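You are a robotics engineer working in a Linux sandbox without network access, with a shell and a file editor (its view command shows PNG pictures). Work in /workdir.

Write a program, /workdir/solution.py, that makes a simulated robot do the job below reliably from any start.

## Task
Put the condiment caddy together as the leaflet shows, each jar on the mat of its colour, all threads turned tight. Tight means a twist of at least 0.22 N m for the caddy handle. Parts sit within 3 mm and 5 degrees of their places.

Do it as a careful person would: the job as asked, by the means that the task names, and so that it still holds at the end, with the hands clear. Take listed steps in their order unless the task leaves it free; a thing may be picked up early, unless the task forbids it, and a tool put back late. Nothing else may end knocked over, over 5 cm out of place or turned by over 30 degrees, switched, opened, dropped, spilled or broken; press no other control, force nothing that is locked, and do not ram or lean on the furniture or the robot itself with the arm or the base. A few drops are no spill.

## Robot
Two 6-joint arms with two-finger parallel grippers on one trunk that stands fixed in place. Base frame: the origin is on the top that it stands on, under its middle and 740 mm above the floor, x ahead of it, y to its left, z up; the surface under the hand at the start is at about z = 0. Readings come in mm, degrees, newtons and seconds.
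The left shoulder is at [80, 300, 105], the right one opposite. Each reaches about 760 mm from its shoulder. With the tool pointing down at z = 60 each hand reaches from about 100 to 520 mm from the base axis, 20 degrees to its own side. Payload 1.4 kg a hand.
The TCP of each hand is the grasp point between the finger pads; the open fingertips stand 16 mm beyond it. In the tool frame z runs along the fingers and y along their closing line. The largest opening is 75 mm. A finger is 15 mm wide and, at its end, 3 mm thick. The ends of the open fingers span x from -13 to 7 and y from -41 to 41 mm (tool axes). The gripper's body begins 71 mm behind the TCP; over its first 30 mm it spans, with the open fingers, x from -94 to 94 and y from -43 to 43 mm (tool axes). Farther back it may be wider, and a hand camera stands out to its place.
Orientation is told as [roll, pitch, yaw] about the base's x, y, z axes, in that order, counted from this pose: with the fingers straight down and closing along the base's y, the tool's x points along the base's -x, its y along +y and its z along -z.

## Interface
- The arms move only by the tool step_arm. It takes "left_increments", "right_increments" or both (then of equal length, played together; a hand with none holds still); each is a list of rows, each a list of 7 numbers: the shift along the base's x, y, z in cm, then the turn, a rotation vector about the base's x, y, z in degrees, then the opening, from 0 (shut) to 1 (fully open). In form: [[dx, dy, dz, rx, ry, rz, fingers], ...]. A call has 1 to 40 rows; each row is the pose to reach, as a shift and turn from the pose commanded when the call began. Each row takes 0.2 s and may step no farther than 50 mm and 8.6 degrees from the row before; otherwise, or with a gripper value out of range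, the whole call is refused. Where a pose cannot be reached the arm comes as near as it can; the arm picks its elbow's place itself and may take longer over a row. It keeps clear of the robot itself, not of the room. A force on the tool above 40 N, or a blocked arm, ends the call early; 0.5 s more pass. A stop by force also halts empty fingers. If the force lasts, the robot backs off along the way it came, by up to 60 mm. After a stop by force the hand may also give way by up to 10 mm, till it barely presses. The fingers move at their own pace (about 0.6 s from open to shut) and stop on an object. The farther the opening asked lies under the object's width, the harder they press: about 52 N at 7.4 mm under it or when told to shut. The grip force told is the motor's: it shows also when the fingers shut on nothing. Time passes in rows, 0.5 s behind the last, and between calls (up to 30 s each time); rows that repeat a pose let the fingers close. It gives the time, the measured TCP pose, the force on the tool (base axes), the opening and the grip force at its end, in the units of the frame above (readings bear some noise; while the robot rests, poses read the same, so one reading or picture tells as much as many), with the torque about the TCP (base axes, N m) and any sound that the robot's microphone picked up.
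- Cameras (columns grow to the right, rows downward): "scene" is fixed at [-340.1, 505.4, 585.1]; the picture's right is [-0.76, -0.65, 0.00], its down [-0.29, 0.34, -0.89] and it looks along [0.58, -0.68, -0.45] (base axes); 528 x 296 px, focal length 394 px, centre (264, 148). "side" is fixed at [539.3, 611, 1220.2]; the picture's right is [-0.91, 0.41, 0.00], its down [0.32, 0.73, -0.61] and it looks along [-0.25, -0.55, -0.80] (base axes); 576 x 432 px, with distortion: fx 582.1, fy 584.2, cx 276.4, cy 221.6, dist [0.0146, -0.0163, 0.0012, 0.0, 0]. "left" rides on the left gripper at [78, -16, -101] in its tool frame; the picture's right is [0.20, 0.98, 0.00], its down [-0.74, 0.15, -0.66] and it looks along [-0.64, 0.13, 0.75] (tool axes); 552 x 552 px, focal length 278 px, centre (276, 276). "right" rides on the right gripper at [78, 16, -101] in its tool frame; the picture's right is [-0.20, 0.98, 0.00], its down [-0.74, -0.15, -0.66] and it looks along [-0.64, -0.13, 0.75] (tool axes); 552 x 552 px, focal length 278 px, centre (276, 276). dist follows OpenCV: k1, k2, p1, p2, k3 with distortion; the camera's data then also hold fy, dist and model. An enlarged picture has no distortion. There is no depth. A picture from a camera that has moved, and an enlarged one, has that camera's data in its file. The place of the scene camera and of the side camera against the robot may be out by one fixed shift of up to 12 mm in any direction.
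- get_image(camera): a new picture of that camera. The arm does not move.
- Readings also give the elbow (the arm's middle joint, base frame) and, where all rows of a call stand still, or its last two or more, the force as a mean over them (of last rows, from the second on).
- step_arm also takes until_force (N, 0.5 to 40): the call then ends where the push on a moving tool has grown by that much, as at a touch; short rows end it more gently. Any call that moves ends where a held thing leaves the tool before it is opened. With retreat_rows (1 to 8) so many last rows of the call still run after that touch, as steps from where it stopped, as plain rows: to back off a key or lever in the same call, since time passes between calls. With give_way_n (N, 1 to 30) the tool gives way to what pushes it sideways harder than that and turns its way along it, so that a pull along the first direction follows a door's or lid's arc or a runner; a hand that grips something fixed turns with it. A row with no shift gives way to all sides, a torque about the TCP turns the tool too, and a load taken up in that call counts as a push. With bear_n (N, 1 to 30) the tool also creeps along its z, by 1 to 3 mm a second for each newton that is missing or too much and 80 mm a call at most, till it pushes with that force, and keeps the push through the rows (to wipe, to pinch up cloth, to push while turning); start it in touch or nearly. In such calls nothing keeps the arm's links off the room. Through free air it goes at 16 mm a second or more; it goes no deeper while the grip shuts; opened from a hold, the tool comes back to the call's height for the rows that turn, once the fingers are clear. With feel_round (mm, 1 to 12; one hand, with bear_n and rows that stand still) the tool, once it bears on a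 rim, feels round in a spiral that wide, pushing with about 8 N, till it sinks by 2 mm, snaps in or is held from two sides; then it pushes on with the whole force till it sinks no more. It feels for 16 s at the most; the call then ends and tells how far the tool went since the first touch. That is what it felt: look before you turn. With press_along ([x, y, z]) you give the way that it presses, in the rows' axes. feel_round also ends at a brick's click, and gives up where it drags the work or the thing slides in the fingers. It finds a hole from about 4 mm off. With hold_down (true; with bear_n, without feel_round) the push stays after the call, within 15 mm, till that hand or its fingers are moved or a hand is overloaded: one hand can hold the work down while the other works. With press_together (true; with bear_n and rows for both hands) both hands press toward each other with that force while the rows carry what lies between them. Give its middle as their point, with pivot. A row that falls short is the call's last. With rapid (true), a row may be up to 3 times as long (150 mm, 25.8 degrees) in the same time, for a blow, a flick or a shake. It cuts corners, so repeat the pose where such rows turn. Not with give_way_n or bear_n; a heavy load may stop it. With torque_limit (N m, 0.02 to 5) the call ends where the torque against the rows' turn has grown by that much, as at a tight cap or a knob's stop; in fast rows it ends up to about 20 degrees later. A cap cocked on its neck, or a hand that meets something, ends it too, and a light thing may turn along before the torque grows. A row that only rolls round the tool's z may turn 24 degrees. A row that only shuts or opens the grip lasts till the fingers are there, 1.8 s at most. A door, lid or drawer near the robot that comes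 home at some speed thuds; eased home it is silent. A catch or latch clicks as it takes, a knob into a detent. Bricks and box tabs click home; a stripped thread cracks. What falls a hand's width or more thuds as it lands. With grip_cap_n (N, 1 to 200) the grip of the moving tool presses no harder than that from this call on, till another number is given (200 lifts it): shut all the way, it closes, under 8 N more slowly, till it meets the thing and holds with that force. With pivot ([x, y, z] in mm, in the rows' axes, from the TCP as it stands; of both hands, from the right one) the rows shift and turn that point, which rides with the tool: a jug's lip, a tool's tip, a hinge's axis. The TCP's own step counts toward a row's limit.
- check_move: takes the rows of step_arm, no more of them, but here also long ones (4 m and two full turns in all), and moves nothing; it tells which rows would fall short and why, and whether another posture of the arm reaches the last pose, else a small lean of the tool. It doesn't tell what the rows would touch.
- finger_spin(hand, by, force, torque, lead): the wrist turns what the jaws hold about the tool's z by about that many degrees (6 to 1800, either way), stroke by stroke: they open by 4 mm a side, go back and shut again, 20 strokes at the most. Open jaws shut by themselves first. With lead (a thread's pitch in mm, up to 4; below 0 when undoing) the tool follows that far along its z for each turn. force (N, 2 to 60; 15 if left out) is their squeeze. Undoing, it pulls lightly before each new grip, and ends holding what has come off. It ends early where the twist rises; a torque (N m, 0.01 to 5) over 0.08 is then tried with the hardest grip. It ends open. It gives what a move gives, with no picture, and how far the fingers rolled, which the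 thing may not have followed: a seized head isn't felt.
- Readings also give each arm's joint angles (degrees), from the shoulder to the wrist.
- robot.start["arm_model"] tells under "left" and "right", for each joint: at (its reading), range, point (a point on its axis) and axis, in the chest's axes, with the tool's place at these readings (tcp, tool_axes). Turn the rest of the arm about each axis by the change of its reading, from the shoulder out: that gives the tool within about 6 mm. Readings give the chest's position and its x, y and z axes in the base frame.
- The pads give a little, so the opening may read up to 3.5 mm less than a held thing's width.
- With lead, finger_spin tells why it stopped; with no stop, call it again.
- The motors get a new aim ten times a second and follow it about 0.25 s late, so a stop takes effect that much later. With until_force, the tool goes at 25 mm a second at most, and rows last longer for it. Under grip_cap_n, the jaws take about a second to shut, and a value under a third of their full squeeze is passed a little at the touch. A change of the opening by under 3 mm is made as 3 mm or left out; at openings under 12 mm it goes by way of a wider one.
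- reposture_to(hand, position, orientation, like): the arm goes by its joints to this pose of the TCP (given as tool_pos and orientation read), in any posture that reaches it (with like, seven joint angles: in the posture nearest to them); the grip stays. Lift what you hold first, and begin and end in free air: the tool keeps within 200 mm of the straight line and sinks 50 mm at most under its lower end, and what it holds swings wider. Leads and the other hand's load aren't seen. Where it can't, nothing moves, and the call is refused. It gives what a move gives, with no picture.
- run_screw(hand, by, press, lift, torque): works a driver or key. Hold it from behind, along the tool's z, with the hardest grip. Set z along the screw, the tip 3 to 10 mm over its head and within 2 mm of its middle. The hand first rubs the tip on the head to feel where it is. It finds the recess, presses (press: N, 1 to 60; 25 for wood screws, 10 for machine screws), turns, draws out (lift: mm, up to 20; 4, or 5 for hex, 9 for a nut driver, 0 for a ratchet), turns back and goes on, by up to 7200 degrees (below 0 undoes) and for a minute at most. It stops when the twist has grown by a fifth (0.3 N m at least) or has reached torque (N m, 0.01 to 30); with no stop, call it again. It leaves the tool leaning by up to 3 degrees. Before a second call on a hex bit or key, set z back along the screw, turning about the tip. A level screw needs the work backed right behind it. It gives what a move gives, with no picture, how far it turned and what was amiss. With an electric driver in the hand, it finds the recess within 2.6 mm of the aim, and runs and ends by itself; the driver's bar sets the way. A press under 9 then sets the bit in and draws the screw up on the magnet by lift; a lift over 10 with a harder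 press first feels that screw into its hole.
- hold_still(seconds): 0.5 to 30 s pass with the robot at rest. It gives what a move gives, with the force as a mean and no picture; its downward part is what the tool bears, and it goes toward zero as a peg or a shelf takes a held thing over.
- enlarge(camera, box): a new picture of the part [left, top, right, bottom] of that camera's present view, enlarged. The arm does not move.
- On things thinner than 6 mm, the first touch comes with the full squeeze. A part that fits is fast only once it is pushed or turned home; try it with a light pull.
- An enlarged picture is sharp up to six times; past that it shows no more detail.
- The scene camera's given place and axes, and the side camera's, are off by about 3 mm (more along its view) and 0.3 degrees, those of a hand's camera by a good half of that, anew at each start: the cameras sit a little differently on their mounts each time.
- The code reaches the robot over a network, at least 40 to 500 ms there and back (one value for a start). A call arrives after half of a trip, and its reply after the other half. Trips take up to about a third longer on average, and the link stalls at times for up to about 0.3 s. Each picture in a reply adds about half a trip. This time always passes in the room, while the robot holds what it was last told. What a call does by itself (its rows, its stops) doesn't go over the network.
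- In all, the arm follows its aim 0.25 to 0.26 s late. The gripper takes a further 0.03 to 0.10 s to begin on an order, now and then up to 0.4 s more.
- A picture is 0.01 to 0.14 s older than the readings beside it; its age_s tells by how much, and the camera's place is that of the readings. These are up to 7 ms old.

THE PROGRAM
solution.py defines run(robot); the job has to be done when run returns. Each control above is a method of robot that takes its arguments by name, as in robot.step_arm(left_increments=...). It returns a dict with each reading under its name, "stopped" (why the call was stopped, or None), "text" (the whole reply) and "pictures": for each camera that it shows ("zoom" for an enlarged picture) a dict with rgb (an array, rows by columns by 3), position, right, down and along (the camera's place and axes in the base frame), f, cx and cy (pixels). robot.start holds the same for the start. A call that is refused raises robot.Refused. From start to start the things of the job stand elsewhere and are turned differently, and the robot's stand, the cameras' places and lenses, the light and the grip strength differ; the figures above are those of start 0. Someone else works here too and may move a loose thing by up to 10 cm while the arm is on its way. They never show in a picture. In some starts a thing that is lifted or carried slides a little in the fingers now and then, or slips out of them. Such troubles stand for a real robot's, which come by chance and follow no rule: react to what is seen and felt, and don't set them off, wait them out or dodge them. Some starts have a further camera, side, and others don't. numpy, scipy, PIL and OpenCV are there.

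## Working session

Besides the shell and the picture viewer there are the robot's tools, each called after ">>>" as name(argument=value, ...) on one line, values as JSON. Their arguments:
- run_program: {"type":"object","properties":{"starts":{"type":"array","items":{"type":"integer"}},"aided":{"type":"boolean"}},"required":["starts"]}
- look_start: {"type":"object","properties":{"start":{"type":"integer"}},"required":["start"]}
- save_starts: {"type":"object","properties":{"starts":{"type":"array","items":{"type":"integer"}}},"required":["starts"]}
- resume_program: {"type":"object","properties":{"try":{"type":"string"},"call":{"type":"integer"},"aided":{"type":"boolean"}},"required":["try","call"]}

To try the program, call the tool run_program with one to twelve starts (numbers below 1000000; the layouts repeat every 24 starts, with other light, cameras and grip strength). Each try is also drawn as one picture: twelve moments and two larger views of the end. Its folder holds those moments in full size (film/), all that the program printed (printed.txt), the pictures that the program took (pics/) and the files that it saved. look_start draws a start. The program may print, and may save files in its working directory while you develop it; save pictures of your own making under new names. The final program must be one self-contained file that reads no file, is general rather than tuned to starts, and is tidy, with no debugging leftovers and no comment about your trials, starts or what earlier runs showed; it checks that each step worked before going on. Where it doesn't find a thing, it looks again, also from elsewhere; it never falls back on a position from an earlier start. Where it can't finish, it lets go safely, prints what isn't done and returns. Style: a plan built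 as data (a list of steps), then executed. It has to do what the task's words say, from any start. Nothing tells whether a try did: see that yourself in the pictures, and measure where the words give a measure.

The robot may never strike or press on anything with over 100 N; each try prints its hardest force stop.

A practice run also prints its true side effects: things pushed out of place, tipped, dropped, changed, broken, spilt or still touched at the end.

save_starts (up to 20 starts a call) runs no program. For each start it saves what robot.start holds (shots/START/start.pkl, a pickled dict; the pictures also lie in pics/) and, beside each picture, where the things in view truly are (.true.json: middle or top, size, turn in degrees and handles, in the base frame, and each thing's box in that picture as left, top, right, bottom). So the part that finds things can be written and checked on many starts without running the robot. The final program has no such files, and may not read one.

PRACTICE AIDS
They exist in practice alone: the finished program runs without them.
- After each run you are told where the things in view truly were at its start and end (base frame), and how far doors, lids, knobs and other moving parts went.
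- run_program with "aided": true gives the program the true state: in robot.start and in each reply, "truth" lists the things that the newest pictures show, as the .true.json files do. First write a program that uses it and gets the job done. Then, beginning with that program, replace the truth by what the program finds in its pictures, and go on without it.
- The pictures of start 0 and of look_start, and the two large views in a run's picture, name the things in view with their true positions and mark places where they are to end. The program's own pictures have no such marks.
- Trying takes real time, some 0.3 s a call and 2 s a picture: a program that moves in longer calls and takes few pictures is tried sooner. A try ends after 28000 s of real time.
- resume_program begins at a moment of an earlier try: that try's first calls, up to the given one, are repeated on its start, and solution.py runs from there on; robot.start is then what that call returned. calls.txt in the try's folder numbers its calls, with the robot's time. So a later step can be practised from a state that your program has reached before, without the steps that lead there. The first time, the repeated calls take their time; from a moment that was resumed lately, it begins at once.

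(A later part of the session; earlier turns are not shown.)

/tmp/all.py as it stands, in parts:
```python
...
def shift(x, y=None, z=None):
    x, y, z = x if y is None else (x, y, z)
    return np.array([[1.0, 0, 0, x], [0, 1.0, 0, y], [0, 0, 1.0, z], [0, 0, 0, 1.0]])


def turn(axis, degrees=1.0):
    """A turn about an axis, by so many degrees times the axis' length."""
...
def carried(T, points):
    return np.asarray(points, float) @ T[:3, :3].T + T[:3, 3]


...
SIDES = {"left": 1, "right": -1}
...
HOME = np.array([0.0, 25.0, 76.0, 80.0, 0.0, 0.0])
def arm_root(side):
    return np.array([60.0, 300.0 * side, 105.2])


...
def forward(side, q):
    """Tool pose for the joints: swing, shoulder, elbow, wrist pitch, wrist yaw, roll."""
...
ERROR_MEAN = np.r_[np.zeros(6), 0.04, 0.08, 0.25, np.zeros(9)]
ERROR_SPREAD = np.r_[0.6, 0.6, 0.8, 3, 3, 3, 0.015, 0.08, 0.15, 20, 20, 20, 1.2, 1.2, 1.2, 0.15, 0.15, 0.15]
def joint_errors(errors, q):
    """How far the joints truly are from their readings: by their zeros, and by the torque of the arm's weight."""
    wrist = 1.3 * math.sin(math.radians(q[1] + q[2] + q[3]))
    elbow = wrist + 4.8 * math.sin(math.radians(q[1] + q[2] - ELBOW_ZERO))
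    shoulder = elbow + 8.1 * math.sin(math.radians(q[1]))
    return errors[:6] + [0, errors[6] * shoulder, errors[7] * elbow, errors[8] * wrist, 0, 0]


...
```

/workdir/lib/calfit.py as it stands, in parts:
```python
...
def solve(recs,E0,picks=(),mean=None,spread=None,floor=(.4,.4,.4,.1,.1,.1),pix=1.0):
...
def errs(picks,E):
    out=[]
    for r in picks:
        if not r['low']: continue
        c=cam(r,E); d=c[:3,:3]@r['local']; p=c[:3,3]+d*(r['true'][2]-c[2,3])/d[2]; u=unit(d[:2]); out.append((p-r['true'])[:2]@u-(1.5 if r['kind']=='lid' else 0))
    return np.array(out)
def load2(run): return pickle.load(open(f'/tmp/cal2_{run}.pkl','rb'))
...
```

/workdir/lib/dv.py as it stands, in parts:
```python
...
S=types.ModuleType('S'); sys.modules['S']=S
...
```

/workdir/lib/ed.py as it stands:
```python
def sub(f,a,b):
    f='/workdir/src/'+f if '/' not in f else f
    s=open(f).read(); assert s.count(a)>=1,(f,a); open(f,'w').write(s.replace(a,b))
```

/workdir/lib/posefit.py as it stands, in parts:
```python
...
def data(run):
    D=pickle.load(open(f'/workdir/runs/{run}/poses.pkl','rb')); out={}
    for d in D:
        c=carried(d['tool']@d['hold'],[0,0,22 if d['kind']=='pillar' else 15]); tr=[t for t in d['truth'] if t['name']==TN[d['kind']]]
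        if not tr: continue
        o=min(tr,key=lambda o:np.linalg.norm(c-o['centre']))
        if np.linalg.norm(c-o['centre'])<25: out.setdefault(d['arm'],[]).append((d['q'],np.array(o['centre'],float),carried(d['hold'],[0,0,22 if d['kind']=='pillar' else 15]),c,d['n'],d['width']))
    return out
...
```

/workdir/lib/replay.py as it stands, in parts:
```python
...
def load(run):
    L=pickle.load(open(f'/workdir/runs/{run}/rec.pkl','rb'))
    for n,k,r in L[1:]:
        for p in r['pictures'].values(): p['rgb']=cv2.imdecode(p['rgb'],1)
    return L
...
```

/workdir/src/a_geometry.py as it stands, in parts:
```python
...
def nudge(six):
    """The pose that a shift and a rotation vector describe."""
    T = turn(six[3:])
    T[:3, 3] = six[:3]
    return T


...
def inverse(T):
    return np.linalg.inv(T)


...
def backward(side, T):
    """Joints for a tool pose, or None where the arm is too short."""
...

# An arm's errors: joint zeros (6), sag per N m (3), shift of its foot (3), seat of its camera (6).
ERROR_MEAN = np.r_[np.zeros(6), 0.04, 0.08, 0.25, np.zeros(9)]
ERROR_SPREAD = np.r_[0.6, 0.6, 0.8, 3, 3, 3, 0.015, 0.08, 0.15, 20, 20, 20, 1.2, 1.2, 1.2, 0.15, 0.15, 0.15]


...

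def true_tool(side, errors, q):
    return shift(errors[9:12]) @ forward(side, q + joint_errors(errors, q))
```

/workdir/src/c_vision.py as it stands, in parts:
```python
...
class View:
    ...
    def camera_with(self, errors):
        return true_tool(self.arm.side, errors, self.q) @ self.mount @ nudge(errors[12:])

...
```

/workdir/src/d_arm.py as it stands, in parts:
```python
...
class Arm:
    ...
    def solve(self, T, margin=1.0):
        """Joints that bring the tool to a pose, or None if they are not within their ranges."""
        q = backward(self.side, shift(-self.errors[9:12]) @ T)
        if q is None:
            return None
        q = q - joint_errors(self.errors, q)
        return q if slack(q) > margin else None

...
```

```bash
cd /workdir && cat dev/rec.py dev/full.py dev/t4.py lib/posefit.py lib/calprep.py lib/calfit.py; ls lib runs
```

```text
# ---- dev only
import pickle, time, traceback, os, sys
np.set_printoptions(precision=1, suppress=True, linewidth=170)
EV=[]; REC=[None]; JOB=[None]
def ev(*a, show=False):
    s=f'[{REC[0].n}] '+' '.join(str(x) for x in a); EV.append(s)
    if show: print(s)
KINDS={k.name:k for k in [BASE,PLATE,RACK,HANDLE,LID,PILLAR,SPOON,LEAFLET,*JARS.values()]}
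SEENT=[]
def watch(truth):
    held=[a.load.pose[:2,3] for a in (JOB[0].arms if JOB[0] else []) if a.load]
    for t in truth or []:
        c=np.array(t['centre'],float)
        if not any(n==t['name'] and np.linalg.norm(c-p)<8 for n,p in SEENT):
            if sum(n==t['name'] for n,p in SEENT)>=(4 if t['name'] in('brass pillar','jar lid','condiment spoon') else 1) and not any(np.linalg.norm(c[:2]-h)<45 for h in held): ev('TRUTHMOVE',t['name'],c,t.get('tilt'))
            SEENT.append((t['name'],c))
_ji=Job.__init__
def _j(s,r):
    _ji(s,r); JOB[0]=s
Job.__init__=_j
class Rec:
    def __init__(s, robot, n=0):
        s.r=robot; s.start=robot.start; s.Refused=robot.Refused; s.log={n:('start',{},robot.start)}; s.n=n; s.fits=[]; REC[0]=s; s.truth=robot.start.get('truth'); s.snaps={}; s.t=0; s.spent=0
    def __getattr__(s,name):
        def f(**k):
            s.n+=1; t=time.time()
            r=getattr(s.r,name)(**k); s.spent+=time.time()-t
            c=dict(r); c['pictures']={n:{**p,'rgb':cv2.imencode('.jpg',p['rgb'][:,:,::-1],[1,97,cv2.IMWRITE_JPEG_SAMPLING_FACTOR,cv2.IMWRITE_JPEG_SAMPLING_FACTOR_444])[1]} for n,p in r.get('pictures',{}).items()}
            watch(r.get('truth')); s.truth=r.get('truth') or s.truth; s.t=r.get('t',s.t)
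            s.log[s.n]=(name,k,c); s.last=r
            if r.get('stopped') or 'sound' in r['text'] or 'reach' in r['text']: ev('NOTE',r.get('stopped'),[l for l in r['text'].split('\n') if not l.startswith(('left','right','chest','t:'))],show=bool(r.get('stopped')) and len(k)==1)
            return r
        return f
    def dump(s):
        pickle.dump(s.log,open('rec.pkl','wb')); pickle.dump(s.fits,open('fits.pkl','wb')); pickle.dump(s.snaps,open('snaps.pkl','wb')); open('log.txt','w').write('\n'.join(EV)+'\n')
def snap(job,label):
    ix=lambda t: job.things.index(t) if t in job.things else None
    REC[0].snaps[REC[0].n]=pickle.dumps(dict(label=label,things=[(t.kind.name,t.pose) for t in job.things],caddy=[ix(t) for t in job.caddy],
        arms=[{**{k:v for k,v in a.__dict__.items() if k not in('robot','load')},'load':ix(a.load)} for a in job.arms]))
    ev('SNAP',label,'t=%.0f'%REC[0].t)
def restore(robot,run,n):
    d=pickle.loads(pickle.load(open(f'/workdir/runs/{run}/snaps.pkl','rb'))[n]); start=robot.start
    robot=Rec(robot,n); robot.start=pickle.load(open('/workdir/shots/0/start.pkl','rb')); job=Job(robot); JOB[0]=job
    job.things=[Thing(KINDS[k],p) for k,p in d['things']]; job.caddy=[job.things[i] for i in d['caddy']]
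    for a,s in zip(job.arms,d['arms']):
        a.__dict__.update(s); a.load=None if s['load'] is None else job.things[s['load']]
        if 'left_tool_pos' in start: a.read(start)
    return robot,job,d['label']
TN={'ring plate':'ring plate','pillar':'brass pillar','lid':'jar lid','spoon':'condiment spoon','base':'caddy base','red jar':'chilli flake jar','white jar':'sugar jar','brown jar':'fish sauce jar'}
def vs_truth(kind,pose):
    tr=[t for t in REC[0].truth or [] if t['name']==TN.get(kind.name)]
    if not tr: return ''
    c=carried(pose,np.concatenate([s.corners for s in kind.solids])); c=(c.min(0)+c.max(0))/2
    o=min(tr,key=lambda o:np.linalg.norm(c-o['centre'])); d=c-o['centre']
    return f"err {d} tilt {o['tilt']}"+(f" yaw {wrapped(heading(pose[:3,0])-o['yaw'],kind.spin):.0f}" if kind.spin!=ROUND else '') if np.linalg.norm(d)<40 else 'err ?'
_vi=View.__init__
def _view(s,arm,p):
    _vi(s,arm,p); s.n=REC[0].n; s.width=arm.width
View.__init__=_view
_refit=refit; QUIET=[True]
def refit(v,thing,others,spread,fr,spans):
    r=_refit(v,thing,others,spread,fr,spans); held=thing is v.arm.load
    REC[0].fits.append(dict(n=v.n,arm=v.arm.name,camera=v.camera,kind=thing.kind.name,prior=thing.pose,pose=r.pose,q=r.quality,held=held,tool=v.arm.tool_at(v.q),others=[(o.kind.name,o.pose) for o in others]))
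    ev(f'  fit#{len(REC[0].fits)-1}',thing.kind.name,'held' if held else '','q%.2f'%r.quality,'moved',as_six(inverse(fr)@r.pose@inverse(thing.pose)@fr),'at',r.pose[:3,3],vs_truth(thing.kind,r.pose))
    return r
_rh=Bench.refresh_hold
def _r(s,v):
    a=v.arm; h=a.hold; p=a.load.pose; _rh(s,v); EV[-1]+=' | '+('taken' if np.allclose(a.load.pose,REC[0].fits[-1]['pose']) else f'STEADY {step_between(p,a.load.pose)} '+vs_truth(a.load.kind,a.load.pose))
Bench.refresh_hold=_r
_play=Arm.play
def _p(s,joints,openings=None,**o):
    r=_play(s,joints,openings,**o)
    if not QUIET[0] or r:
        ev('   ',s.name[0],len(joints),'rows',o or '','at',s.tool[:3,3],'miss',step_between(s.tool_at(joints[-1]),s.tool),'F',s.force,'T',s.torque*100,'w%.1f'%s.width,r or '')
    return r
Arm.play=_p
_choose=Job.choose
def _c(s,step,seat):
    c=_choose(s,step,seat); a=c.arm
    ev('CARRY',step.text,a.name[0],'%.1f'%c.cost,c.take[:2,3].round(),polar(a,c.take@inverse(c.hold))[[1,3,4,5]].round(),polar(a,c.seat.pose@inverse(c.hold))[[1,3,4,5]].round(),'' if c.seat.support is s.caddy[0] else f'spot {c.seat.pose[:2,3].round()}')
    return c
Job.choose=_c
_conf=Bench.confirmed
def _cf(s,t):
    r=_conf(s,t); ev('confirm',t.kind.name,t.pose[:3,3],r); return r
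Bench.confirmed=_cf
_ts=Bench.take_stock
def _t(s,views,*a):
    _ts(s,views,*a); ev('stock',len(views),'views; missing',[k.name for k in STOCK if s.missing(k)])
    if not a:
        for t in s.things: ev('   ',t.kind.name,t.pose[:3,3],round(heading(t.pose[:3,0])),round(lean(t.pose)),vs_truth(t.kind,t.pose))
Bench.take_stock=_t
_ti=Trouble.__init__
def _tr(s,*a):
    _ti(s,*a); ev('TROUBLE',*a)
Trouble.__init__=_tr
_do=Job.do
def _d(s,step):
    QUIET[0]=False; snap(s,step.text); return _do(s,step)
Job.do=_d
_ci=Crank.__init__
def _cr(s,*a):
    _ci(s,*a); ev('CRANK',s.low,s.high)
Crank.__init__=_cr
_put=Job.put
def _pt(s,arm,seat):
    _put(s,arm,seat); snap(s,'put')
Job.put=_pt
def guarded(robot,f):
    t=time.time(); c=time.process_time()
    try: f()
    except Exception: ev(traceback.format_exc()[-(60 if "SystemError" in traceback.format_exc() else 500):],show=True)
    ev('END real %.0f calls %.0f cpu %.0f sim %.0f'%(time.time()-t,robot.spent,time.process_time()-c,robot.t),show=True); robot.dump()
_run=run
def run(robot):
    robot=Rec(robot)
    guarded(robot,lambda:_run(robot))
def run(robot):
    robot=Rec(robot); job=Job(robot); rng=np.random.default_rng(1); data=[]
    def f():
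        job.get_bearings(); QUIET[0]=False; snap(job,'go')
        for arm in job.arms:
            cs=[]
            for t in job.loose():
                if t.kind in (PILLAR,LID) and lean(t.pose)<20:
                    cs.append(best_carry(Space(arm,None,job.others(t)),t,Seat(None,t.pose),(0,10,20)))
            cs=sorted([c for c in cs if c.arm],key=lambda c:c.cost+3*(c.thing.kind is LID))
            for c in cs[:3]:
                try: job.take(c); break
                except Trouble: arm.rise(50)
            ps=[]; space=Space(arm,job.other(arm),job.others(arm.load))
            while len(ps)<64:
                p=[arm.side*rng.uniform(-85,50),rng.uniform(130,570),rng.choice([55,75,110,150,200]),rng.uniform(-1,1)*rng.choice([20,100]),rng.uniform(-5,40),0]
                q=arm.solve(from_polar(arm,*p),3)
                if q is not None and space.clearance(q,18,arm.load.kind,arm.hold)[0]>20: ps.append(q)
            while ps:
                q=ps.pop(min(range(len(ps)),key=lambda k:np.abs((ps[k]-arm.q)*[1.5,1,1,.5,.5,.4]).max()+rng.uniform(0,25)))
                try: job.go(arm,q)
                except Trouble as e:
                    if 'stopped' in str(e): break
                    continue
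                v=arm.look(); ev('POSE',arm.name,arm.q,arm.width)
                data.append(dict(arm=arm.name,q=arm.q,n=robot.n,kind=arm.load.kind.name,truth=robot.truth,tool=arm.tool,hold=arm.hold,width=arm.width))
                pickle.dump(data,open('poses.pkl','wb'))
            try: job.put(arm,c.seat); job.let_go(arm,c.seat)
            except Trouble: arm.load=None
    guarded(robot,f)
import sys; sys.path.insert(0,'/workdir/lib')
from dv import *
TN={'pillar':'brass pillar','lid':'jar lid'}
def data(run):
    D=pickle.load(open(f'/workdir/runs/{run}/poses.pkl','rb')); out={}
    for d in D:
        c=carried(d['tool']@d['hold'],[0,0,22 if d['kind']=='pillar' else 15]); tr=[t for t in d['truth'] if t['name']==TN[d['kind']]]
        if not tr: continue
        o=min(tr,key=lambda o:np.linalg.norm(c-o['centre']))
        if np.linalg.norm(c-o['centre'])<25: out.setdefault(d['arm'],[]).append((d['q'],np.array(o['centre'],float),carried(d['hold'],[0,0,22 if d['kind']=='pillar' else 15]),c,d['n'],d['width']))
    return out
def fitm(side,rows,extra=None,n=0,prior=1.0):
    def f(x):
        e=ERROR_MEAN+ERROR_SPREAD*np.r_[x[:12],np.zeros(6)]; h=rows[0][2]+3*x[12:15]
        r=[]
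        for k,(q,c,*_) in enumerate(rows):
            dq=extra(q,x[15:],k) if extra else 0
            r.append((carried(true_tool(side,e,q+dq),h)-c)/0.5)
        return np.r_[np.ravel(r),x*prior]
    r=least_squares(f,np.zeros(15+n)); return r.x,r.fun[:3*len(rows)].reshape(-1,3)*0.5
if __name__=='__main__':
  for run in sys.argv[1:]:
    for arm,rows in data(run).items():
        side=SIDES[arm]; Q=np.array([r[0] for r in rows]); on=np.array([r[3]-r[1] for r in rows])
        x,res=fitm(side,rows)
        s=f'{run[4:]} {arm[0]} n{len(rows)} online sd {on.std(0)} | model {np.round(res.std(0),2).tolist()}'
        prev=np.sign(np.diff(Q,axis=0,prepend=Q[:1]))
        x2,res2=fitm(side,rows,lambda q,p,k:0.3*p*prev[k],6); s+=f' | dir {np.round(res2.std(0),2).tolist()}'
        x3,res3=fitm(side,rows,lambda q,p,k:0.5*(p[:6]*np.sin(np.radians(q))+p[6:]*np.cos(np.radians(q))),12); s+=f' | harm {np.round(res3.std(0),2).tolist()}'
        print(s); print('     ',np.round(ERROR_MEAN[:12]+ERROR_SPREAD[:12]*x[:12],2).tolist(),np.round(.3*x2[15:],2).tolist(),flush=True)
import sys; sys.path.insert(0,'/workdir/lib')
from calev import *
import dv
def light(v): return dict(arm=v.arm.name,q=v.q,mount=v.mount,n=getattr(v,'n',0))
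for run in sys.argv[1:]:
    sn=pickle.load(open(f'/workdir/runs/{run}/snaps.pkl','rb')); n0=min(sn); things=snap_things(run)
    arms,V,L=views_new(run,n0); recs=[]
    def add(v,t,others,tag):
        if t.kind in (BASE,PLATE,RACK):
            top={BASE:BASE_TOP,PLATE:PLATE_TOP,RACK:RACK_TOP}[t.kind]
            if v.outline(t,others).share<0.35: return
            r=fit([v],t,others,ANYHOW,(12,8,5,3,2) if t.kind is BASE else (5,3,2,2),t.pose@shift(0,0,top))
            if r.quality>0.55: recs.append(dict(light(v),kind=t.kind.name,tag=tag,rel=inverse(v.camera)@r.pose@shift(0,0,top),info=r.information,qual=r.quality,pose=t.pose))
        elif t.kind not in (LEAFLET,SPOON):
            o=v.outline(t,others)
            if o.share<0.8 or len(o.points)<12: return
            r=fit([v],t,others)
            if r.quality>0.55: c=centre(t.kind,r.pose); recs.append(dict(light(v),kind=t.kind.name,tag=tag,local=v.local(c),z=centre(t.kind,standing(0,0)@t.pose)[2]-t.pose[2,3]+(0 if lean(t.pose)<45 else t.pose[2,3]),qual=r.quality,pose=t.pose,id=things.index(t)))
    for v in V:
        for t in things: add(v,t,[x for x in things if x is not t],'survey')
    L,F,P=pickups(run); dv._cache.clear(); dv._cache[run]=(L,F); picks=[]
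    for i,f,tr in P:
        v,t,o,_=fit_view(run,i); v.n=f['n']; c=centre(t.kind,t.pose)
        picks.append(dict(light(v),kind=t.kind.name,local=v.local(c),true=np.r_[tr,c[2]-t.pose[2,3]],low=f['tool'][2,3]<62))
        if t.kind is PLATE: add(v,t,o,'pick')
    for i,f in enumerate(F):
        if f['kind'] in('base','rack') and f['q']>0.6:
            v,t,o,_=fit_view(run,i); v.n=f['n']; add(v,t,o,'job')
    pickle.dump((recs,picks,[a.errors for a in arms.values()]),open(f'/tmp/cal2_{run}.pkl','wb'))
    from collections import Counter
    print(run,dict(Counter((r['kind'][:5]+r['arm'][0]+r['tag'][0]) for r in recs if 'rel' in r)),sum('local' in r for r in recs),flush=True)
import sys; sys.path.insert(0,'/workdir/lib')
from dv import *
TOP={'base':BASE_TOP,'ring plate':PLATE_TOP,'rack':RACK_TOP}
def cam(r,E): e=E[int(r['arm']=='right')]; return S.true_tool(SIDES[r['arm']],e,r['q'])@r['mount']@nudge(e[12:])
def solve(recs,E0,picks=(),mean=None,spread=None,floor=(.4,.4,.4,.1,.1,.1),pix=1.0):
    mean=S.ERROR_MEAN if mean is None else mean; spread=S.ERROR_SPREAD if spread is None else spread; n=len(mean)
    keys=[]; x0=[]
    for r in recs:
        k=r.get('id',r['kind'])
        if k not in keys: keys.append(k); x0+=[*r['pose'][:2,3],heading(r['pose'][:3,0])]
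        r['k']=keys.index(k)
        if 'rel' in r: r['w']=np.linalg.inv(np.linalg.cholesky(np.linalg.inv(r['info'])/9+np.diag(floor)**2))
    views={(r['arm'],r['n']):r for r in [*recs,*picks]}
    memo={}
    def cams(E):
        out={}
        for a,e in zip(('left','right'),E):
            key=(a,e.tobytes())
            if key not in memo: memo[key]={k:cam(r,E) for k,r in views.items() if k[0]==a}
            out.update(memo[key])
        return out
    def f(x):
        E=mean+spread*x[:2*n].reshape(2,n); P=x[2*n:].reshape(-1,3); C=cams(E); out=[x[:2*n],1e-3*(x[2*n:]-x0)]
        tops={}
        for r in recs:
            c=C[r['arm'],r['n']]; p=P[r['k']]
            if 'rel' in r:
                if r['k'] not in tops: tops[r['k']]=inverse(standing(p[0],p[1],TOP[r['kind']],p[2]))
                s=r['w']@as_six(tops[r['k']]@c@r['rel']); out.append(s/(1+s@s/30)**.25)
            else:
                l=(np.array([p[0],p[1],r['z']])-c[:3,3])@c[:3,:3]; s=278*(l[:2]/l[2]-r['local'][:2]/r['local'][2])/pix; out.append(s/(1+s@s/6)**.25)
        for r in picks:
            c=C[r['arm'],r['n']]; l=(r['true']-c[:3,3])@c[:3,:3]; s=(l[:2]/l[2]-r['local'][:2]/r['local'][2])*l[2]/1.0; out.append(s/(1+s@s/6)**.25)
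        for side,e in zip((1,-1),E): out.append(step_between(forward(side,HOME),S.true_tool(side,e,HOME))[:3]/4)
        return np.concatenate(out)
    x=np.r_[np.ravel([(np.r_[e,mean[len(e):]]-mean)/spread for e in E0]),x0]
    r=least_squares(f,x,method='lm',ftol=1e-4,max_nfev=12*len(x))
    return mean+spread*r.x[:2*n].reshape(2,n),r
def errs(picks,E):
    out=[]
    for r in picks:
        if not r['low']: continue
        c=cam(r,E); d=c[:3,:3]@r['local']; p=c[:3,3]+d*(r['true'][2]-c[2,3])/d[2]; u=unit(d[:2]); out.append((p-r['true'])[:2]@u-(1.5 if r['kind']=='lid' else 0))
    return np.array(out)
def load2(run): return pickle.load(open(f'/tmp/cal2_{run}.pkl','rb'))
if __name__=='__main__':
  for run in sys.argv[1:]:
    recs,picks,E0=load2(run); sv=[r for r in recs if r['tag']=='survey']
    V={'base':[r for r in sv if r['kind']=='base'],'+plate':[r for r in sv if r['kind'] in('base','ring plate')],'+rack':[r for r in sv if 'rel' in r],
       '+platepick':[r for r in recs if r['kind'] in('base','ring plate') and r['tag']!='job'],'all':sv}
    s=run[4:]+' now %.1f/%.1f'%(errs(picks,E0).std(),abs(errs(picks,E0)).max())
    for name,rs in V.items():
        E,_=solve(rs,E0); e=errs(picks,E); s+=' | %s %.1f/%.1f'%(name,np.sqrt((e**2).mean()),abs(e).max())
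    E,_=solve([r for r in recs if r['kind'] in('base','ring plate')],E0,picks); e=errs(picks,E); s+=' | oracle %.1f/%.1f'%(np.sqrt((e**2).mean()),abs(e).max())
    print(s); print('     ',np.round(E[0][:9],2).tolist(),np.round(E[1][:9],2).tolist(),flush=True)
lib:
calev.py
calfit.py
calprep.py
depthev.py
dims.py
dv.py
ed.py
fric.py
kin.py
lg.sh
meas.py
mv.py
offplan.py
posefit.py
replay.py
slides.py
stock.py
tt.py
vis0.py

runs:
002_start1
003_start0
004_start0
005_start0
006_start1
006_start2
006_start4
006_start6
007_start0
008_start0
009_start7
010_start7
011_start0
011_start3
011_start7
011_start8
012_start0
013_start0
014_start0
014_start3
014_start8
015_start0
016_start0
017_start0
018_start0
019_start0
020_start0
021_start0
022_start0
022_start1
022_start10
022_start11
022_start2
022_start3
022_start4
022_start5
022_start6
022_start7
022_start8
022_start9
023_start1
023_start5
023_start7
023_start9
```

```bash
cd /workdir && cp -r src bak/src5 && cat lib/dv.py lib/calev.py lib/ed.py lib/lg.sh && cat > lib/posefit2.py <<'E'
import sys; sys.path.insert(0,'/workdir/lib')
from posefit import *
def fit2(side,rows,opts):
    Q=np.array([r[0] for r in rows]); prev=np.sign(np.diff(Q,axis=0,prepend=Q[:1]))
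    def f(x):
        e=ERROR_MEAN[:12]+ERROR_SPREAD[:12]*x[:12]; h=rows[0][2]+3*x[12:15]; r=[]
        root=arm_root(side)
        for k,(q,c,*_) in enumerate(rows):
            dq=0.3*x[17:23]*prev[k] if 'dir' in opts else 0
            if 'gain' in opts: dq=dq+0.005*x[23:29]*(q-HOME)
            t=np.r_[x[15:17]*0.6,0] if 'tilt' in opts else np.zeros(3)
            F=shift(root+e[9:12])@turn(t)@shift(-root)
            r.append((carried(F@forward(side,q+dq+joint_errors(e,q)),h)-c)/0.5)
        return np.r_[np.ravel(r),x]
    r=least_squares(f,np.zeros(29)); return r.x,r.fun[:3*len(rows)].reshape(-1,3)*0.5
if __name__=='__main__':
  for run in sys.argv[1:]:
    for arm,rows in data(run).items():
        side=SIDES[arm]; s=f'{run[4:]} {arm[0]} n{len(rows)}'
        for o in (['tilt'],['tilt','dir'],['tilt','dir','gain']):
            x,res=fit2(side,rows,o); s+=f' | {np.round(res.std(0),2).tolist()}'
            if len(o)==2: keep=x
        print(s); x=keep
        print('     ',np.round(ERROR_MEAN[:12]+ERROR_SPREAD[:12]*x[:12],2).tolist(),'tilt',np.round(.6*x[15:17],2).tolist(),np.round(.3*x[17:23],2).tolist(),flush=True)
E
timeout 500 python3 lib/posefit2.py 023_start1 023_start5 023_start7 023_start9
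```

```text
import sys,pickle,json,time; sys.path.insert(0,'/workdir/lib')
import glob
from replay import *
import types
S=types.ModuleType('S'); sys.modules['S']=S
exec(compile(''.join(open(f).read() for f in sorted(glob.glob('/workdir/src/*.py'))),'/tmp/all.py','exec'),S.__dict__)
open('/tmp/all.py','w').write(''.join(open(f).read() for f in sorted(glob.glob('/workdir/src/*.py'))))
globals().update({k:v for k,v in S.__dict__.items() if not k.startswith('__')})
np.set_printoptions(precision=1,suppress=True,linewidth=170)
class Fake:
    def __init__(s,start): s.start=start
def views_of(run):
    L=load(run); r=Fake(L[0][2]); arms={n:Arm(r,n) for n in SIDES}; V=[]
    for n,k,rep in L[1:]:
        if 'left_tool_pos' in rep:
            for a in arms.values(): a.read(rep)
        for c,p in rep['pictures'].items():
            if c in arms: V.append(View(arms[c],p))
    return arms,V,L
def draw(view,items,scale=1,box=None,others=(),mask=False):
    im=np.clip(view.rgb,0,255).astype(np.uint8)
    if mask: im=(im*(0.75+0.25*view.clear[...,None])).astype(np.uint8); im[...,2]=np.where(view.clear<1,np.minimum(im[...,2].astype(int)+40,255),im[...,2])
    x0,y0,x1,y1=box or (0,0,552,552)
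    im=cv2.resize(np.pad(im,((300,300),(300,300),(0,0)))[y0+300:y1+300,x0+300:x1+300],None,fx=scale,fy=scale,interpolation=cv2.INTER_CUBIC)
    for t in items:
        o=view.outline(t,[x for x in list(items)+list(others) if x is not t])
        for p in (view.pixels(carried(t.pose,o.points))-(x0,y0))*scale: cv2.circle(im,(int(p[0]),int(p[1])),1 if scale>2 else 0,(255,0,255) if scale>1 else (0,0,255),-1)
    return im
def crop(view,t,size=200,others=(),margin=1.25):
    px=np.concatenate([view.pixels(carried(t.pose,s.corners)) for s in t.kind.solids]); c=(px.min(0)+px.max(0))/2; h=int(min((px.max(0)-px.min(0)).max()/2*margin+4,290))
    x,y=np.clip(c,0,552).astype(int)
    return cv2.resize(draw(view,[t],size/(2*h),(x-h,y-h,x+h,y+h),others),(size,size))
def truth_of(st):
    out=[]
    for c in ('side','scene','left','right'):
        try: th=json.load(open(f'/workdir/shots/{st}/pics/000_{c}.true.json'))['things']
        except Exception: continue
        for t in th:
            if not any(t['centre']==o['centre'] for o in out): out.append(t)
    return out
def near_truth(tr,t):
    c=carried(t.pose,np.concatenate([s.corners for s in t.kind.solids])); c=(c.min(0)+c.max(0))/2
    o=min(tr,key=lambda o:np.hypot(*(c[:2]-o['centre'][:2]))); d=c[:2]-o['centre'][:2]
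    return f"{o['name'][:14]} {d}" if np.hypot(*d)<25 else f'? {c[:2]}'
def calibrated(run):
    arms,V,L=views_of(run); arms=list(arms.values())
    import os
    f=f'/tmp/cal_{run}.pkl'
    if not os.path.exists(f):
        recs=[base_record(v,r) for v in V for r in [base_in(v)] if r]
        B=calibrate(arms,recs); pickle.dump((B,[a.errors for a in arms]),open(f,'wb'))
    B,E=pickle.load(open(f,'rb'))
    for a,e in zip(arms,E): a.errors=e
    for v in V: v.camera=v.camera_with(v.arm.errors)
    return arms,V,Thing(BASE,B)
KINDS={k.name:k for k in [BASE,PLATE,RACK,HANDLE,LID,PILLAR,SPOON,LEAFLET,*JARS.values()]}
_cache={}
def fit_view(run,i):
    if run not in _cache: _cache[run]=(pickle.load(open(f'/workdir/runs/{run}/rec.pkl','rb')),pickle.load(open(f'/workdir/runs/{run}/fits.pkl','rb')))
    L,F=_cache[run]; f=F[i]; n=f['n']; p=dict(L[n][2]['pictures'][f['arm']]); p['rgb']=cv2.imdecode(p['rgb'],1)[:,:,::-1]
    while 'left_tool_pos' not in L[n][2]: n-=1
    a=Arm(Fake(L[n][2]),f['arm']); v=View(a,p); v.camera=f['camera']; v.tool=f['tool']
    return v,Thing(KINDS[f['kind']],f['pose']),[Thing(KINDS[k],p) for k,p in f['others']],f
def show_fits(run,ids,size=330,cols=5,margin=1.3):
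    ims=[]
    for i in ids:
        v,t,o,f=fit_view(run,i); im=crop(v,t,size,o,margin); cv2.putText(im,f"{i} q{f['q']:.2f}",(3,14),0,.5,(0,255,255)); ims.append(im)
    save(grid(ims,cols))

def views_new(run,upto=10**9):
    L=pickle.load(open(f'/workdir/runs/{run}/rec.pkl','rb')); r=Fake(L[min(L)][2]); arms={n:Arm(r,n) for n in SIDES}; V=[]
    sn=pickle.load(open(f'/workdir/runs/{run}/snaps.pkl','rb'))
    if sn:
        for a,s in zip(arms.values(),pickle.loads(sn[min(sn)])['arms']): a.errors=s['errors']
    for n in sorted(L)[1:]:
        if n>upto: break
        rep=L[n][2]
        if 'left_tool_pos' in rep:
            for a in arms.values(): a.read(rep)
        for c,p in rep['pictures'].items():
            if c in arms: v=View(arms[c],{**p,'rgb':cv2.imdecode(p['rgb'],1)[:,:,::-1]}); v.n=n; v.tool=arms[c].tool; V.append(v)
    return arms,V,L
def snap_things(run,n=None):
    sn=pickle.load(open(f'/workdir/runs/{run}/snaps.pkl','rb')); d=pickle.loads(sn[n or min(sn)])
    return [Thing(KINDS[k],p) for k,p in d['things']]
def rectified(view,pose,ur=(-20,20),vr=(0,130),s=6,facing=True,step=5):
    """the plane through a thing's axis"""
    up=pose[:3,2]; u=pose[:3,0]
    if facing: u=unit(np.cross(pose[:3,3]-view.camera[:3,3],up))
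    us,vs=np.meshgrid(np.arange(ur[0],ur[1],1/s),np.arange(vr[1],vr[0],-1/s))
    im=np.clip(cv2.remap(view.rgb,(view.pixels(pose[:3,3]+us[...,None]*u+vs[...,None]*up)-0.5).astype(np.float32),None,cv2.INTER_CUBIC),0,255).astype(np.uint8); g=im.copy()
    for a in range(int(np.ceil(ur[0]/step))*step,ur[1],step):
        x=int(round((a-ur[0])*s)); cv2.line(g,(x,0),(x,9999),(0,0,255),1)
    for a in range(int(np.ceil(vr[0]/step))*step,vr[1],step):
        y=int(round((vr[1]-a)*s)); cv2.line(g,(0,y),(9999,y),(0,0,255),1)
        if a%(2*step)==0: cv2.putText(im,str(a),(0,y-2),0,0.4,(255,0,0),1)
    return cv2.addWeighted(im,0.8,g,0.2,0)
def pics(run,ns):
    L=pickle.load(open(f'/workdir/runs/{run}/rec.pkl','rb'))
    return [cv2.imdecode(p['rgb'],1)[:,:,::-1] for n in ns for p in L[n][2]['pictures'].values()]
import sys; sys.path.insert(0,'/workdir/lib')
from dv import *
TN={'ring plate':'ring plate','pillar':'brass pillar','lid':'jar lid','spoon':'condiment spoon','base':'caddy base','red jar':'chilli flake jar','white jar':'sugar jar','brown jar':'fish sauce jar','green jar':'chilli vinegar jar'}
def centre(kind,pose):
    c=carried(pose,np.concatenate([s.corners for s in kind.solids])); return (c.min(0)+c.max(0))/2
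def truth_near(L,n,kind,pose,lim=20):
    tr=[t for t in L[n][2].get('truth') or [] if t['name']==TN.get(kind.name)]
    if not tr: return None
    c=centre(kind,pose); o=min(tr,key=lambda o:np.linalg.norm(c-o['centre']))
    return o if np.linalg.norm(c-o['centre'])<lim else None
def pickups(run):
    """fits of things standing on the table, seen close"""
    L=pickle.load(open(f'/workdir/runs/{run}/rec.pkl','rb')); F=pickle.load(open(f'/workdir/runs/{run}/fits.pkl','rb')); out=[]
    for i,f in enumerate(F):
        k=KINDS[f['kind']]
        if f['held'] or k in(BASE,RACK,SPOON) or abs(f['pose'][2,3])>4 or lean(f['pose'])>5 or f['q']<0.5: continue
        o=truth_near(L,f['n'],k,f['pose'])
        if o: out.append((i,f,np.array(o['centre'][:2])))
    return L,F,out
if __name__=='__main__':
  for run in sys.argv[1:]:
    L,F,P=pickups(run); rows={'left':[],'right':[]}
    for i,f,t in P:
        eye=f['camera'][:3,3]; d=f['pose'][:2,3]-eye[:2]; e=f['pose'][:2,3]-t; u=unit(d)
        if f['tool'][2,3]<62: rows[f['arm']].append((np.linalg.norm(f['tool'][:2,3]-arm_root(SIDES[f['arm']])[:2]),f['kind'].split()[-1][:3],e@u,e@[-u[1],u[0]]))
    print(run)
    for a in rows: print('  ',a[0],' '.join('%d%s:%.0f/%.0f'%r for r in sorted(rows[a])))
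def sub(f,a,b):
    f='/workdir/src/'+f if '/' not in f else f
    s=open(f).read(); assert s.count(a)>=1,(f,a); open(f,'w').write(s.replace(a,b))
lg () 
{ 
    awk -F'[][]' -v a=$2 -v b=$3 '$2>=a && $2<=b' runs/$1/log.txt | cut -c1-${4:-185}
}
start1 l n64 | [0.5, 0.65, 0.36] | [0.46, 0.59, 0.36] | [0.45, 0.59, 0.35]
      [0.69, -0.01, -0.26, 0.63, 2.81, -0.1, 0.04, -0.02, 0.09, 0.47, 3.56, -4.37] tilt [0.12, -0.25] [-0.05, 0.01, 0.01, -0.0, -0.0, -0.22]
start1 r n64 | [0.57, 0.58, 0.36] | [0.5, 0.42, 0.35] | [0.49, 0.42, 0.35]
      [0.15, -0.07, 0.13, 0.06, 0.21, -0.38, 0.04, 0.05, 0.17, 1.1, 0.38, -2.62] tilt [0.01, -0.59] [-0.09, -0.01, 0.01, 0.03, -0.04, -0.0]
start5 l n64 | [0.61, 0.75, 0.38] | [0.59, 0.58, 0.37] | [0.56, 0.55, 0.36]
      [-0.25, 0.57, -0.15, 2.89, -0.88, 0.47, 0.04, 0.03, 0.19, 11.55, -2.21, -4.35] tilt [0.03, -0.92] [-0.09, -0.02, 0.01, 0.03, -0.04, -0.07]
start5 r n14 | [0.35, 0.36, 0.22] | [0.24, 0.25, 0.21] | [0.21, 0.22, 0.23]
      [0.36, 0.52, -0.19, -1.8, 1.38, -0.2, 0.05, 0.07, 0.22, -7.97, 2.0, -0.05] tilt [0.2, -0.97] [-0.07, -0.03, -0.04, -0.02, -0.04, 0.13]
start7 l n64 | [0.85, 0.71, 0.56] | [0.84, 0.52, 0.54] | [0.75, 0.48, 0.56]
      [0.1, 0.5, -0.27, 4.52, 0.66, 0.4, 0.03, -0.05, 0.28, 15.87, 0.95, -6.6] tilt [0.09, -0.63] [-0.11, 0.01, 0.0, 0.02, -0.04, 0.03]
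start7 r n64 | [0.52, 0.66, 0.34] | [0.38, 0.46, 0.34] | [0.37, 0.46, 0.33]
      [0.29, 0.34, 0.07, 0.46, 0.85, -0.83, 0.05, 0.06, 0.18, 2.75, 1.67, -2.94] tilt [-0.0, -1.14] [-0.1, -0.0, 0.01, 0.02, -0.03, 0.09]
start9 l n64 | [0.59, 0.78, 0.43] | [0.42, 0.47, 0.42] | [0.4, 0.46, 0.42]
      [-0.51, 0.22, 0.02, 1.22, -1.97, 1.08, 0.04, 0.04, 0.17, 5.31, -4.41, -3.93] tilt [-0.06, -0.88] [-0.13, -0.01, 0.01, -0.01, -0.03, 0.07]
start9 r n64 | [0.46, 0.58, 0.35] | [0.4, 0.47, 0.34] | [0.37, 0.47, 0.34]
      [-0.05, 0.41, 0.11, -1.74, -0.57, -0.47, 0.04, 0.1, 0.15, -5.09, -0.03, -0.27] tilt [-0.18, -1.19] [-0.08, -0.02, -0.01, -0.02, -0.02, -0.05]
```

```bash
cd /workdir && python3 - <<'E'
import sys; sys.path.insert(0,'lib')
from ed import sub
sub('a_geometry.py','''# An arm's errors: joint zeros (6), sag per N m (3), shift of its foot (3), seat of its camera (6).
ERROR_MEAN = np.r_[np.zeros(6), 0.04, 0.08, 0.25, np.zeros(9)]
ERROR_SPREAD = np.r_[0.6, 0.6, 0.8, 3, 3, 3, 0.015, 0.08, 0.15, 20, 20, 20, 1.2, 1.2, 1.2, 0.15, 0.15, 0.15]
''','''# An arm's errors: joint zeros (6), sag per N m (3), shift (3) and tilt (2) of its foot, seat of its camera (6).
ERROR_MEAN = np.r_[0, 0.3, 0, 0, 0, 0, 0.04, 0.05, 0.18, 0, 0, -3, 0, -0.8, np.zeros(6)]
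ERROR_SPREAD = np.r_[0.6, 0.4, 0.4, 3, 3, 1.5, 0.012, 0.05, 0.1, 15, 15, 6, 0.25, 0.45, 1.2, 1.2, 1.2, 0.15, 0.15, 0.15]
''')
sub('a_geometry.py','''def true_tool(side, errors, q):
    return shift(errors[9:12]) @ forward(side, q + joint_errors(errors, q))
''','''def foot_error(side, errors):
    return shift(arm_root(side)) @ nudge(np.r_[errors[9:14], 0]) @ shift(-arm_root(side))


def true_tool(side, errors, q):
    return foot_error(side, errors) @ forward(side, q + joint_errors(errors, q))
''')
sub('c_vision.py','nudge(errors[12:])','nudge(errors[14:])')
sub('d_arm.py','backward(self.side, shift(-self.errors[9:12]) @ T)','backward(self.side, inverse(foot_error(self.side, self.errors)) @ T)')
sub('lib/calfit.py','nudge(e[12:])','nudge(e[14:])')
sub('lib/calfit.py',"def load2(run): return pickle.load(open(f'/tmp/cal2_{run}.pkl','rb'))","def load2(run):\n    a,b,E=pickle.load(open(f'/tmp/cal2_{run}.pkl','rb')); return a,b,[pad(e) for e in E]")
sub('lib/dv.py',"class Fake:","def pad(e): return np.insert(e,12,[0,0]) if len(e)==18 else e\nclass Fake:")
sub('lib/dv.py',"a.errors=s['errors']","a.errors=pad(s['errors'])")
sub('dev/rec.py',"a.__dict__.update(s);","a.__dict__.update(s); a.errors=np.insert(a.errors,12,[0,0]) if len(a.errors)==18 else a.errors;")
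E
ls /tmp/cal2_*; (timeout 560 python3 lib/calfit.py 022_start0 022_start2 022_start5 022_start8 > /tmp/a.txt &  timeout 560 python3 lib/calfit.py 022_start1 022_start3 022_start7 022_start9 > /tmp/b.txt; wait); cat /tmp/a.txt /tmp/b.txt
```

```text
/tmp/cal2_022_start0.pkl
/tmp/cal2_022_start1.pkl
/tmp/cal2_022_start11.pkl
/tmp/cal2_022_start2.pkl
/tmp/cal2_022_start3.pkl
/tmp/cal2_022_start5.pkl
/tmp/cal2_022_start7.pkl
/tmp/cal2_022_start8.pkl
/tmp/cal2_022_start9.pkl
start0 now 3.0/8.7 | base 1.3/2.5 | +plate 1.1/2.3 | +rack 1.4/2.6 | +platepick 1.1/2.4 | all 1.5/2.8 | oracle 1.0/2.1
      [0.28, -0.26, -0.33, -2.53, 0.75, -0.12, 0.04, 0.02, 0.19] [0.09, -0.01, -0.34, 1.02, 0.21, 0.53, 0.04, 0.04, 0.18]
start2 now 2.8/4.3 | base 2.4/4.7 | +plate 1.6/3.4 | +rack 1.9/3.3 | +platepick 1.6/3.4 | all 1.8/3.0 | oracle 0.9/1.8
      [0.11, 0.11, -0.52, -0.93, 0.59, -4.6, 0.03, 0.03, 0.2] [0.25, 0.01, -0.27, 1.55, 1.22, -4.8, 0.04, 0.05, 0.17]
start5 now 4.7/13.1 | base 1.5/2.4 | +plate 1.9/2.8 | +rack 3.4/6.0 | +platepick 1.9/2.8 | all 3.2/5.5 | oracle 1.6/2.7
      [-0.39, 0.31, -0.3, 3.11, -1.03, 1.74, 0.04, 0.03, 0.24] [0.16, 0.8, -0.19, -1.95, 1.05, -1.13, 0.04, 0.03, 0.23]
start8 now 0.9/2.1 | base 3.7/4.6 | +plate 4.5/6.0 | +rack 3.0/3.8 | +platepick 4.5/6.0 | all 2.3/2.9 | oracle 1.2/1.7
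      [-0.5, 0.12, 0.34, -3.35, -2.25, -1.91, 0.03, 0.08, 0.16] [-0.96, 0.7, -0.29, 5.22, -1.97, -2.04, 0.02, 0.03, 0.31]
start1 now 2.1/5.5 | base 1.1/2.1 | +plate 0.9/1.6 | +rack 1.5/2.9 | +platepick 0.9/1.6 | all 1.4/2.8 | oracle 0.9/1.5
      [0.8, -0.03, -0.57, 0.86, 2.83, -0.2, 0.03, -0.01, 0.18] [0.02, -0.2, -0.24, 0.31, 0.15, -0.87, 0.04, 0.08, 0.27]
start3 now 1.7/5.3 | base 1.2/2.1 | +plate 1.2/2.8 | +rack 1.7/3.6 | +platepick 1.2/2.8 | all 1.5/2.9 | oracle 1.0/2.4
      [-0.13, 0.27, 0.04, 4.5, -0.51, -1.98, 0.04, 0.07, 0.22] [-0.03, -0.11, -0.41, 2.84, 0.0, 1.49, 0.04, 0.01, 0.26]
start7 now 4.6/9.0 | base 1.1/3.1 | +plate 1.5/3.4 | +rack 2.2/3.8 | +platepick 1.5/3.4 | all 1.9/3.5 | oracle 1.1/2.2
      [0.25, 0.21, -0.44, 4.65, 0.68, 0.39, 0.03, -0.03, 0.2] [0.23, 0.56, -0.22, 0.7, 0.83, -1.45, 0.04, 0.06, 0.26]
start9 now 5.1/10.5 | base 1.3/2.3 | +plate 2.1/3.8 | +rack 2.1/3.3 | +platepick 2.0/3.7 | all 2.1/3.4 | oracle 1.0/1.8
      [-0.6, 0.07, 0.05, 1.07, -2.11, 3.12, 0.04, 0.06, 0.22] [-0.1, 0.43, -0.14, -1.17, -0.68, -0.79, 0.04, 0.0, 0.12]
```

```bash
cd /workdir && cat > lib/calfit2.py <<'E'
import sys; sys.path.insert(0,'/workdir/lib')
from calfit import *
mean=S.ERROR_MEAN.copy(); spread=S.ERROR_SPREAD.copy(); mean[13]=-0.4; spread[13]=1; spread[12]=0.5; spread[5]=3; spread[11]=15
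for run in sys.argv[1:]:
    recs,picks,E0=load2(run); sv=[r for r in recs if r['tag']=='survey']
    E,_=solve([r for r in recs if r['kind'] in('base','ring plate')],E0,picks,mean,spread); e=errs(picks,E)
    E2,_=solve([r for r in sv if r['kind']=='base'],E0,(),mean,spread); e2=errs(picks,E2)
    E3,_=solve([r for r in sv if r['kind'] in('base','ring plate')],E0,(),mean,spread); e3=errs(picks,E3)
    print(run[4:],'oracle %.1f/%.1f'%(np.sqrt((e**2).mean()),abs(e).max()),'base %.1f/%.1f'%(np.sqrt((e2**2).mean()),abs(e2).max()),'+plate %.1f/%.1f'%(np.sqrt((e3**2).mean()),abs(e3).max()),len(e),'tilt b',np.round(E2[:,12:14].ravel(),2).tolist(),'p',np.round(E3[:,12:14].ravel(),2).tolist())
    for x in E: print('     ',np.round(x[:14],2).tolist(),flush=True)
E
(timeout 560 python3 lib/calfit2.py 022_start0 022_start2 022_start5 022_start8 022_start11 > /tmp/a.txt &  timeout 560 python3 lib/calfit2.py 022_start1 022_start3 022_start7 022_start9 > /tmp/b.txt; wait); cat /tmp/a.txt /tmp/b.txt
```

```text
start0 oracle 1.0/2.1 base 1.3/2.6 +plate 1.1/2.4 10 tilt b [0.28, -0.22, -0.03, -0.49] p [0.32, -0.07, -0.09, -0.51]
      [0.28, -0.32, -0.33, -2.52, 0.75, -0.12, 0.04, 0.02, 0.19, -12.98, 0.11, -2.52, 0.31, -0.08]
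      [0.09, -0.01, -0.34, 1.02, 0.21, 0.54, 0.04, 0.03, 0.18, 3.68, -0.28, -3.94, -0.08, -0.41]
start2 oracle 0.9/1.8 base 2.4/4.7 +plate 1.6/3.4 12 tilt b [0.14, -0.33, -0.17, -0.13] p [-0.06, -0.3, -0.21, -0.21]
      [0.11, 0.1, -0.51, -0.93, 0.58, -4.63, 0.03, 0.03, 0.2, -6.15, 3.99, -3.27, -0.04, -0.35]
      [0.25, -0.06, -0.26, 1.55, 1.22, -4.84, 0.04, 0.05, 0.17, 5.92, 4.21, -2.48, -0.22, -0.23]
start5 oracle 1.7/2.8 base 1.5/2.5 +plate 2.0/2.9 9 tilt b [0.34, -0.39, 0.18, -1.23] p [0.03, -0.65, 0.18, -1.21]
      [-0.39, 0.3, -0.32, 3.13, -1.03, 1.75, 0.04, 0.03, 0.24, 11.7, -1.37, -8.18, 0.04, -0.66]
      [0.16, 0.81, -0.19, -1.95, 1.05, -1.14, 0.04, 0.03, 0.23, -7.96, 2.04, -0.53, 0.21, -1.15]
start8 oracle 1.3/1.8 base 3.9/4.7 +plate 4.6/6.1 3 tilt b [0.24, -0.59, -0.45, -1.05] p [-0.06, -0.64, -0.58, -1.13]
      [-0.51, 0.12, 0.35, -3.36, -2.26, -1.93, 0.03, 0.08, 0.16, -10.79, -1.98, -1.65, -0.06, -0.64]
      [-0.97, 0.68, -0.29, 5.22, -1.97, -2.06, 0.02, 0.03, 0.31, 18.82, 2.68, -7.37, -0.54, -1.1]
start11 oracle 0.4/0.5 base 1.0/1.9 +plate 0.3/0.5 4 tilt b [0.04, -0.56, -0.26, -0.53] p [-0.02, -0.62, -0.34, -0.52]
      [0.29, 0.11, -0.13, -0.62, 1.0, -1.02, 0.04, 0.04, 0.18, -2.36, 2.3, -5.06, -0.02, -0.61]
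      [-0.18, 0.02, -0.45, -2.14, -0.16, -2.84, 0.05, 0.06, 0.23, -10.23, 2.64, -1.94, -0.33, -0.51]
start1 oracle 0.9/1.5 base 1.2/2.4 +plate 0.9/1.6 11 tilt b [0.24, -0.04, -0.2, -0.29] p [-0.03, -0.08, -0.15, -0.43]
      [0.8, -0.04, -0.57, 0.87, 2.83, -0.21, 0.03, -0.01, 0.18, -0.66, 3.71, -6.25, 0.05, -0.08]
      [0.02, -0.21, -0.23, 0.32, 0.15, -0.88, 0.04, 0.08, 0.27, 2.06, 0.94, -3.44, -0.11, -0.48]
start3 oracle 1.0/2.4 base 1.2/2.3 +plate 1.2/2.8 11 tilt b [0.42, -0.77, -0.14, -0.38] p [0.24, -0.72, -0.28, -0.3]
      [-0.13, 0.26, 0.03, 4.5, -0.51, -1.99, 0.04, 0.07, 0.22, 18.94, 0.18, -6.18, 0.23, -0.75]
      [-0.04, -0.13, -0.42, 2.85, 0.0, 1.5, 0.04, 0.01, 0.26, 10.19, -0.73, -7.55, -0.21, -0.34]
start7 oracle 1.1/2.2 base 1.0/2.4 +plate 1.5/3.4 9 tilt b [0.5, -0.47, -0.18, -1.19] p [0.32, -0.45, -0.18, -1.21]
      [0.25, 0.17, -0.46, 4.68, 0.69, 0.39, 0.03, -0.03, 0.2, 16.19, 1.7, -7.49, 0.32, -0.44]
      [0.23, 0.57, -0.22, 0.7, 0.83, -1.46, 0.04, 0.06, 0.26, 2.25, 1.79, -3.51, -0.17, -1.19]
start9 oracle 1.0/1.8 base 1.2/2.4 +plate 2.1/3.7 10 tilt b [0.06, -0.77, -0.51, -1.08] p [-0.17, -0.72, -0.63, -1.04]
      [-0.6, 0.07, 0.05, 1.07, -2.11, 3.14, 0.04, 0.06, 0.21, 5.86, -3.55, -3.66, -0.17, -0.69]
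      [-0.11, 0.35, -0.15, -1.15, -0.7, -0.8, 0.04, 0.0, 0.12, -4.88, 0.08, -2.69, -0.61, -1.04]
```

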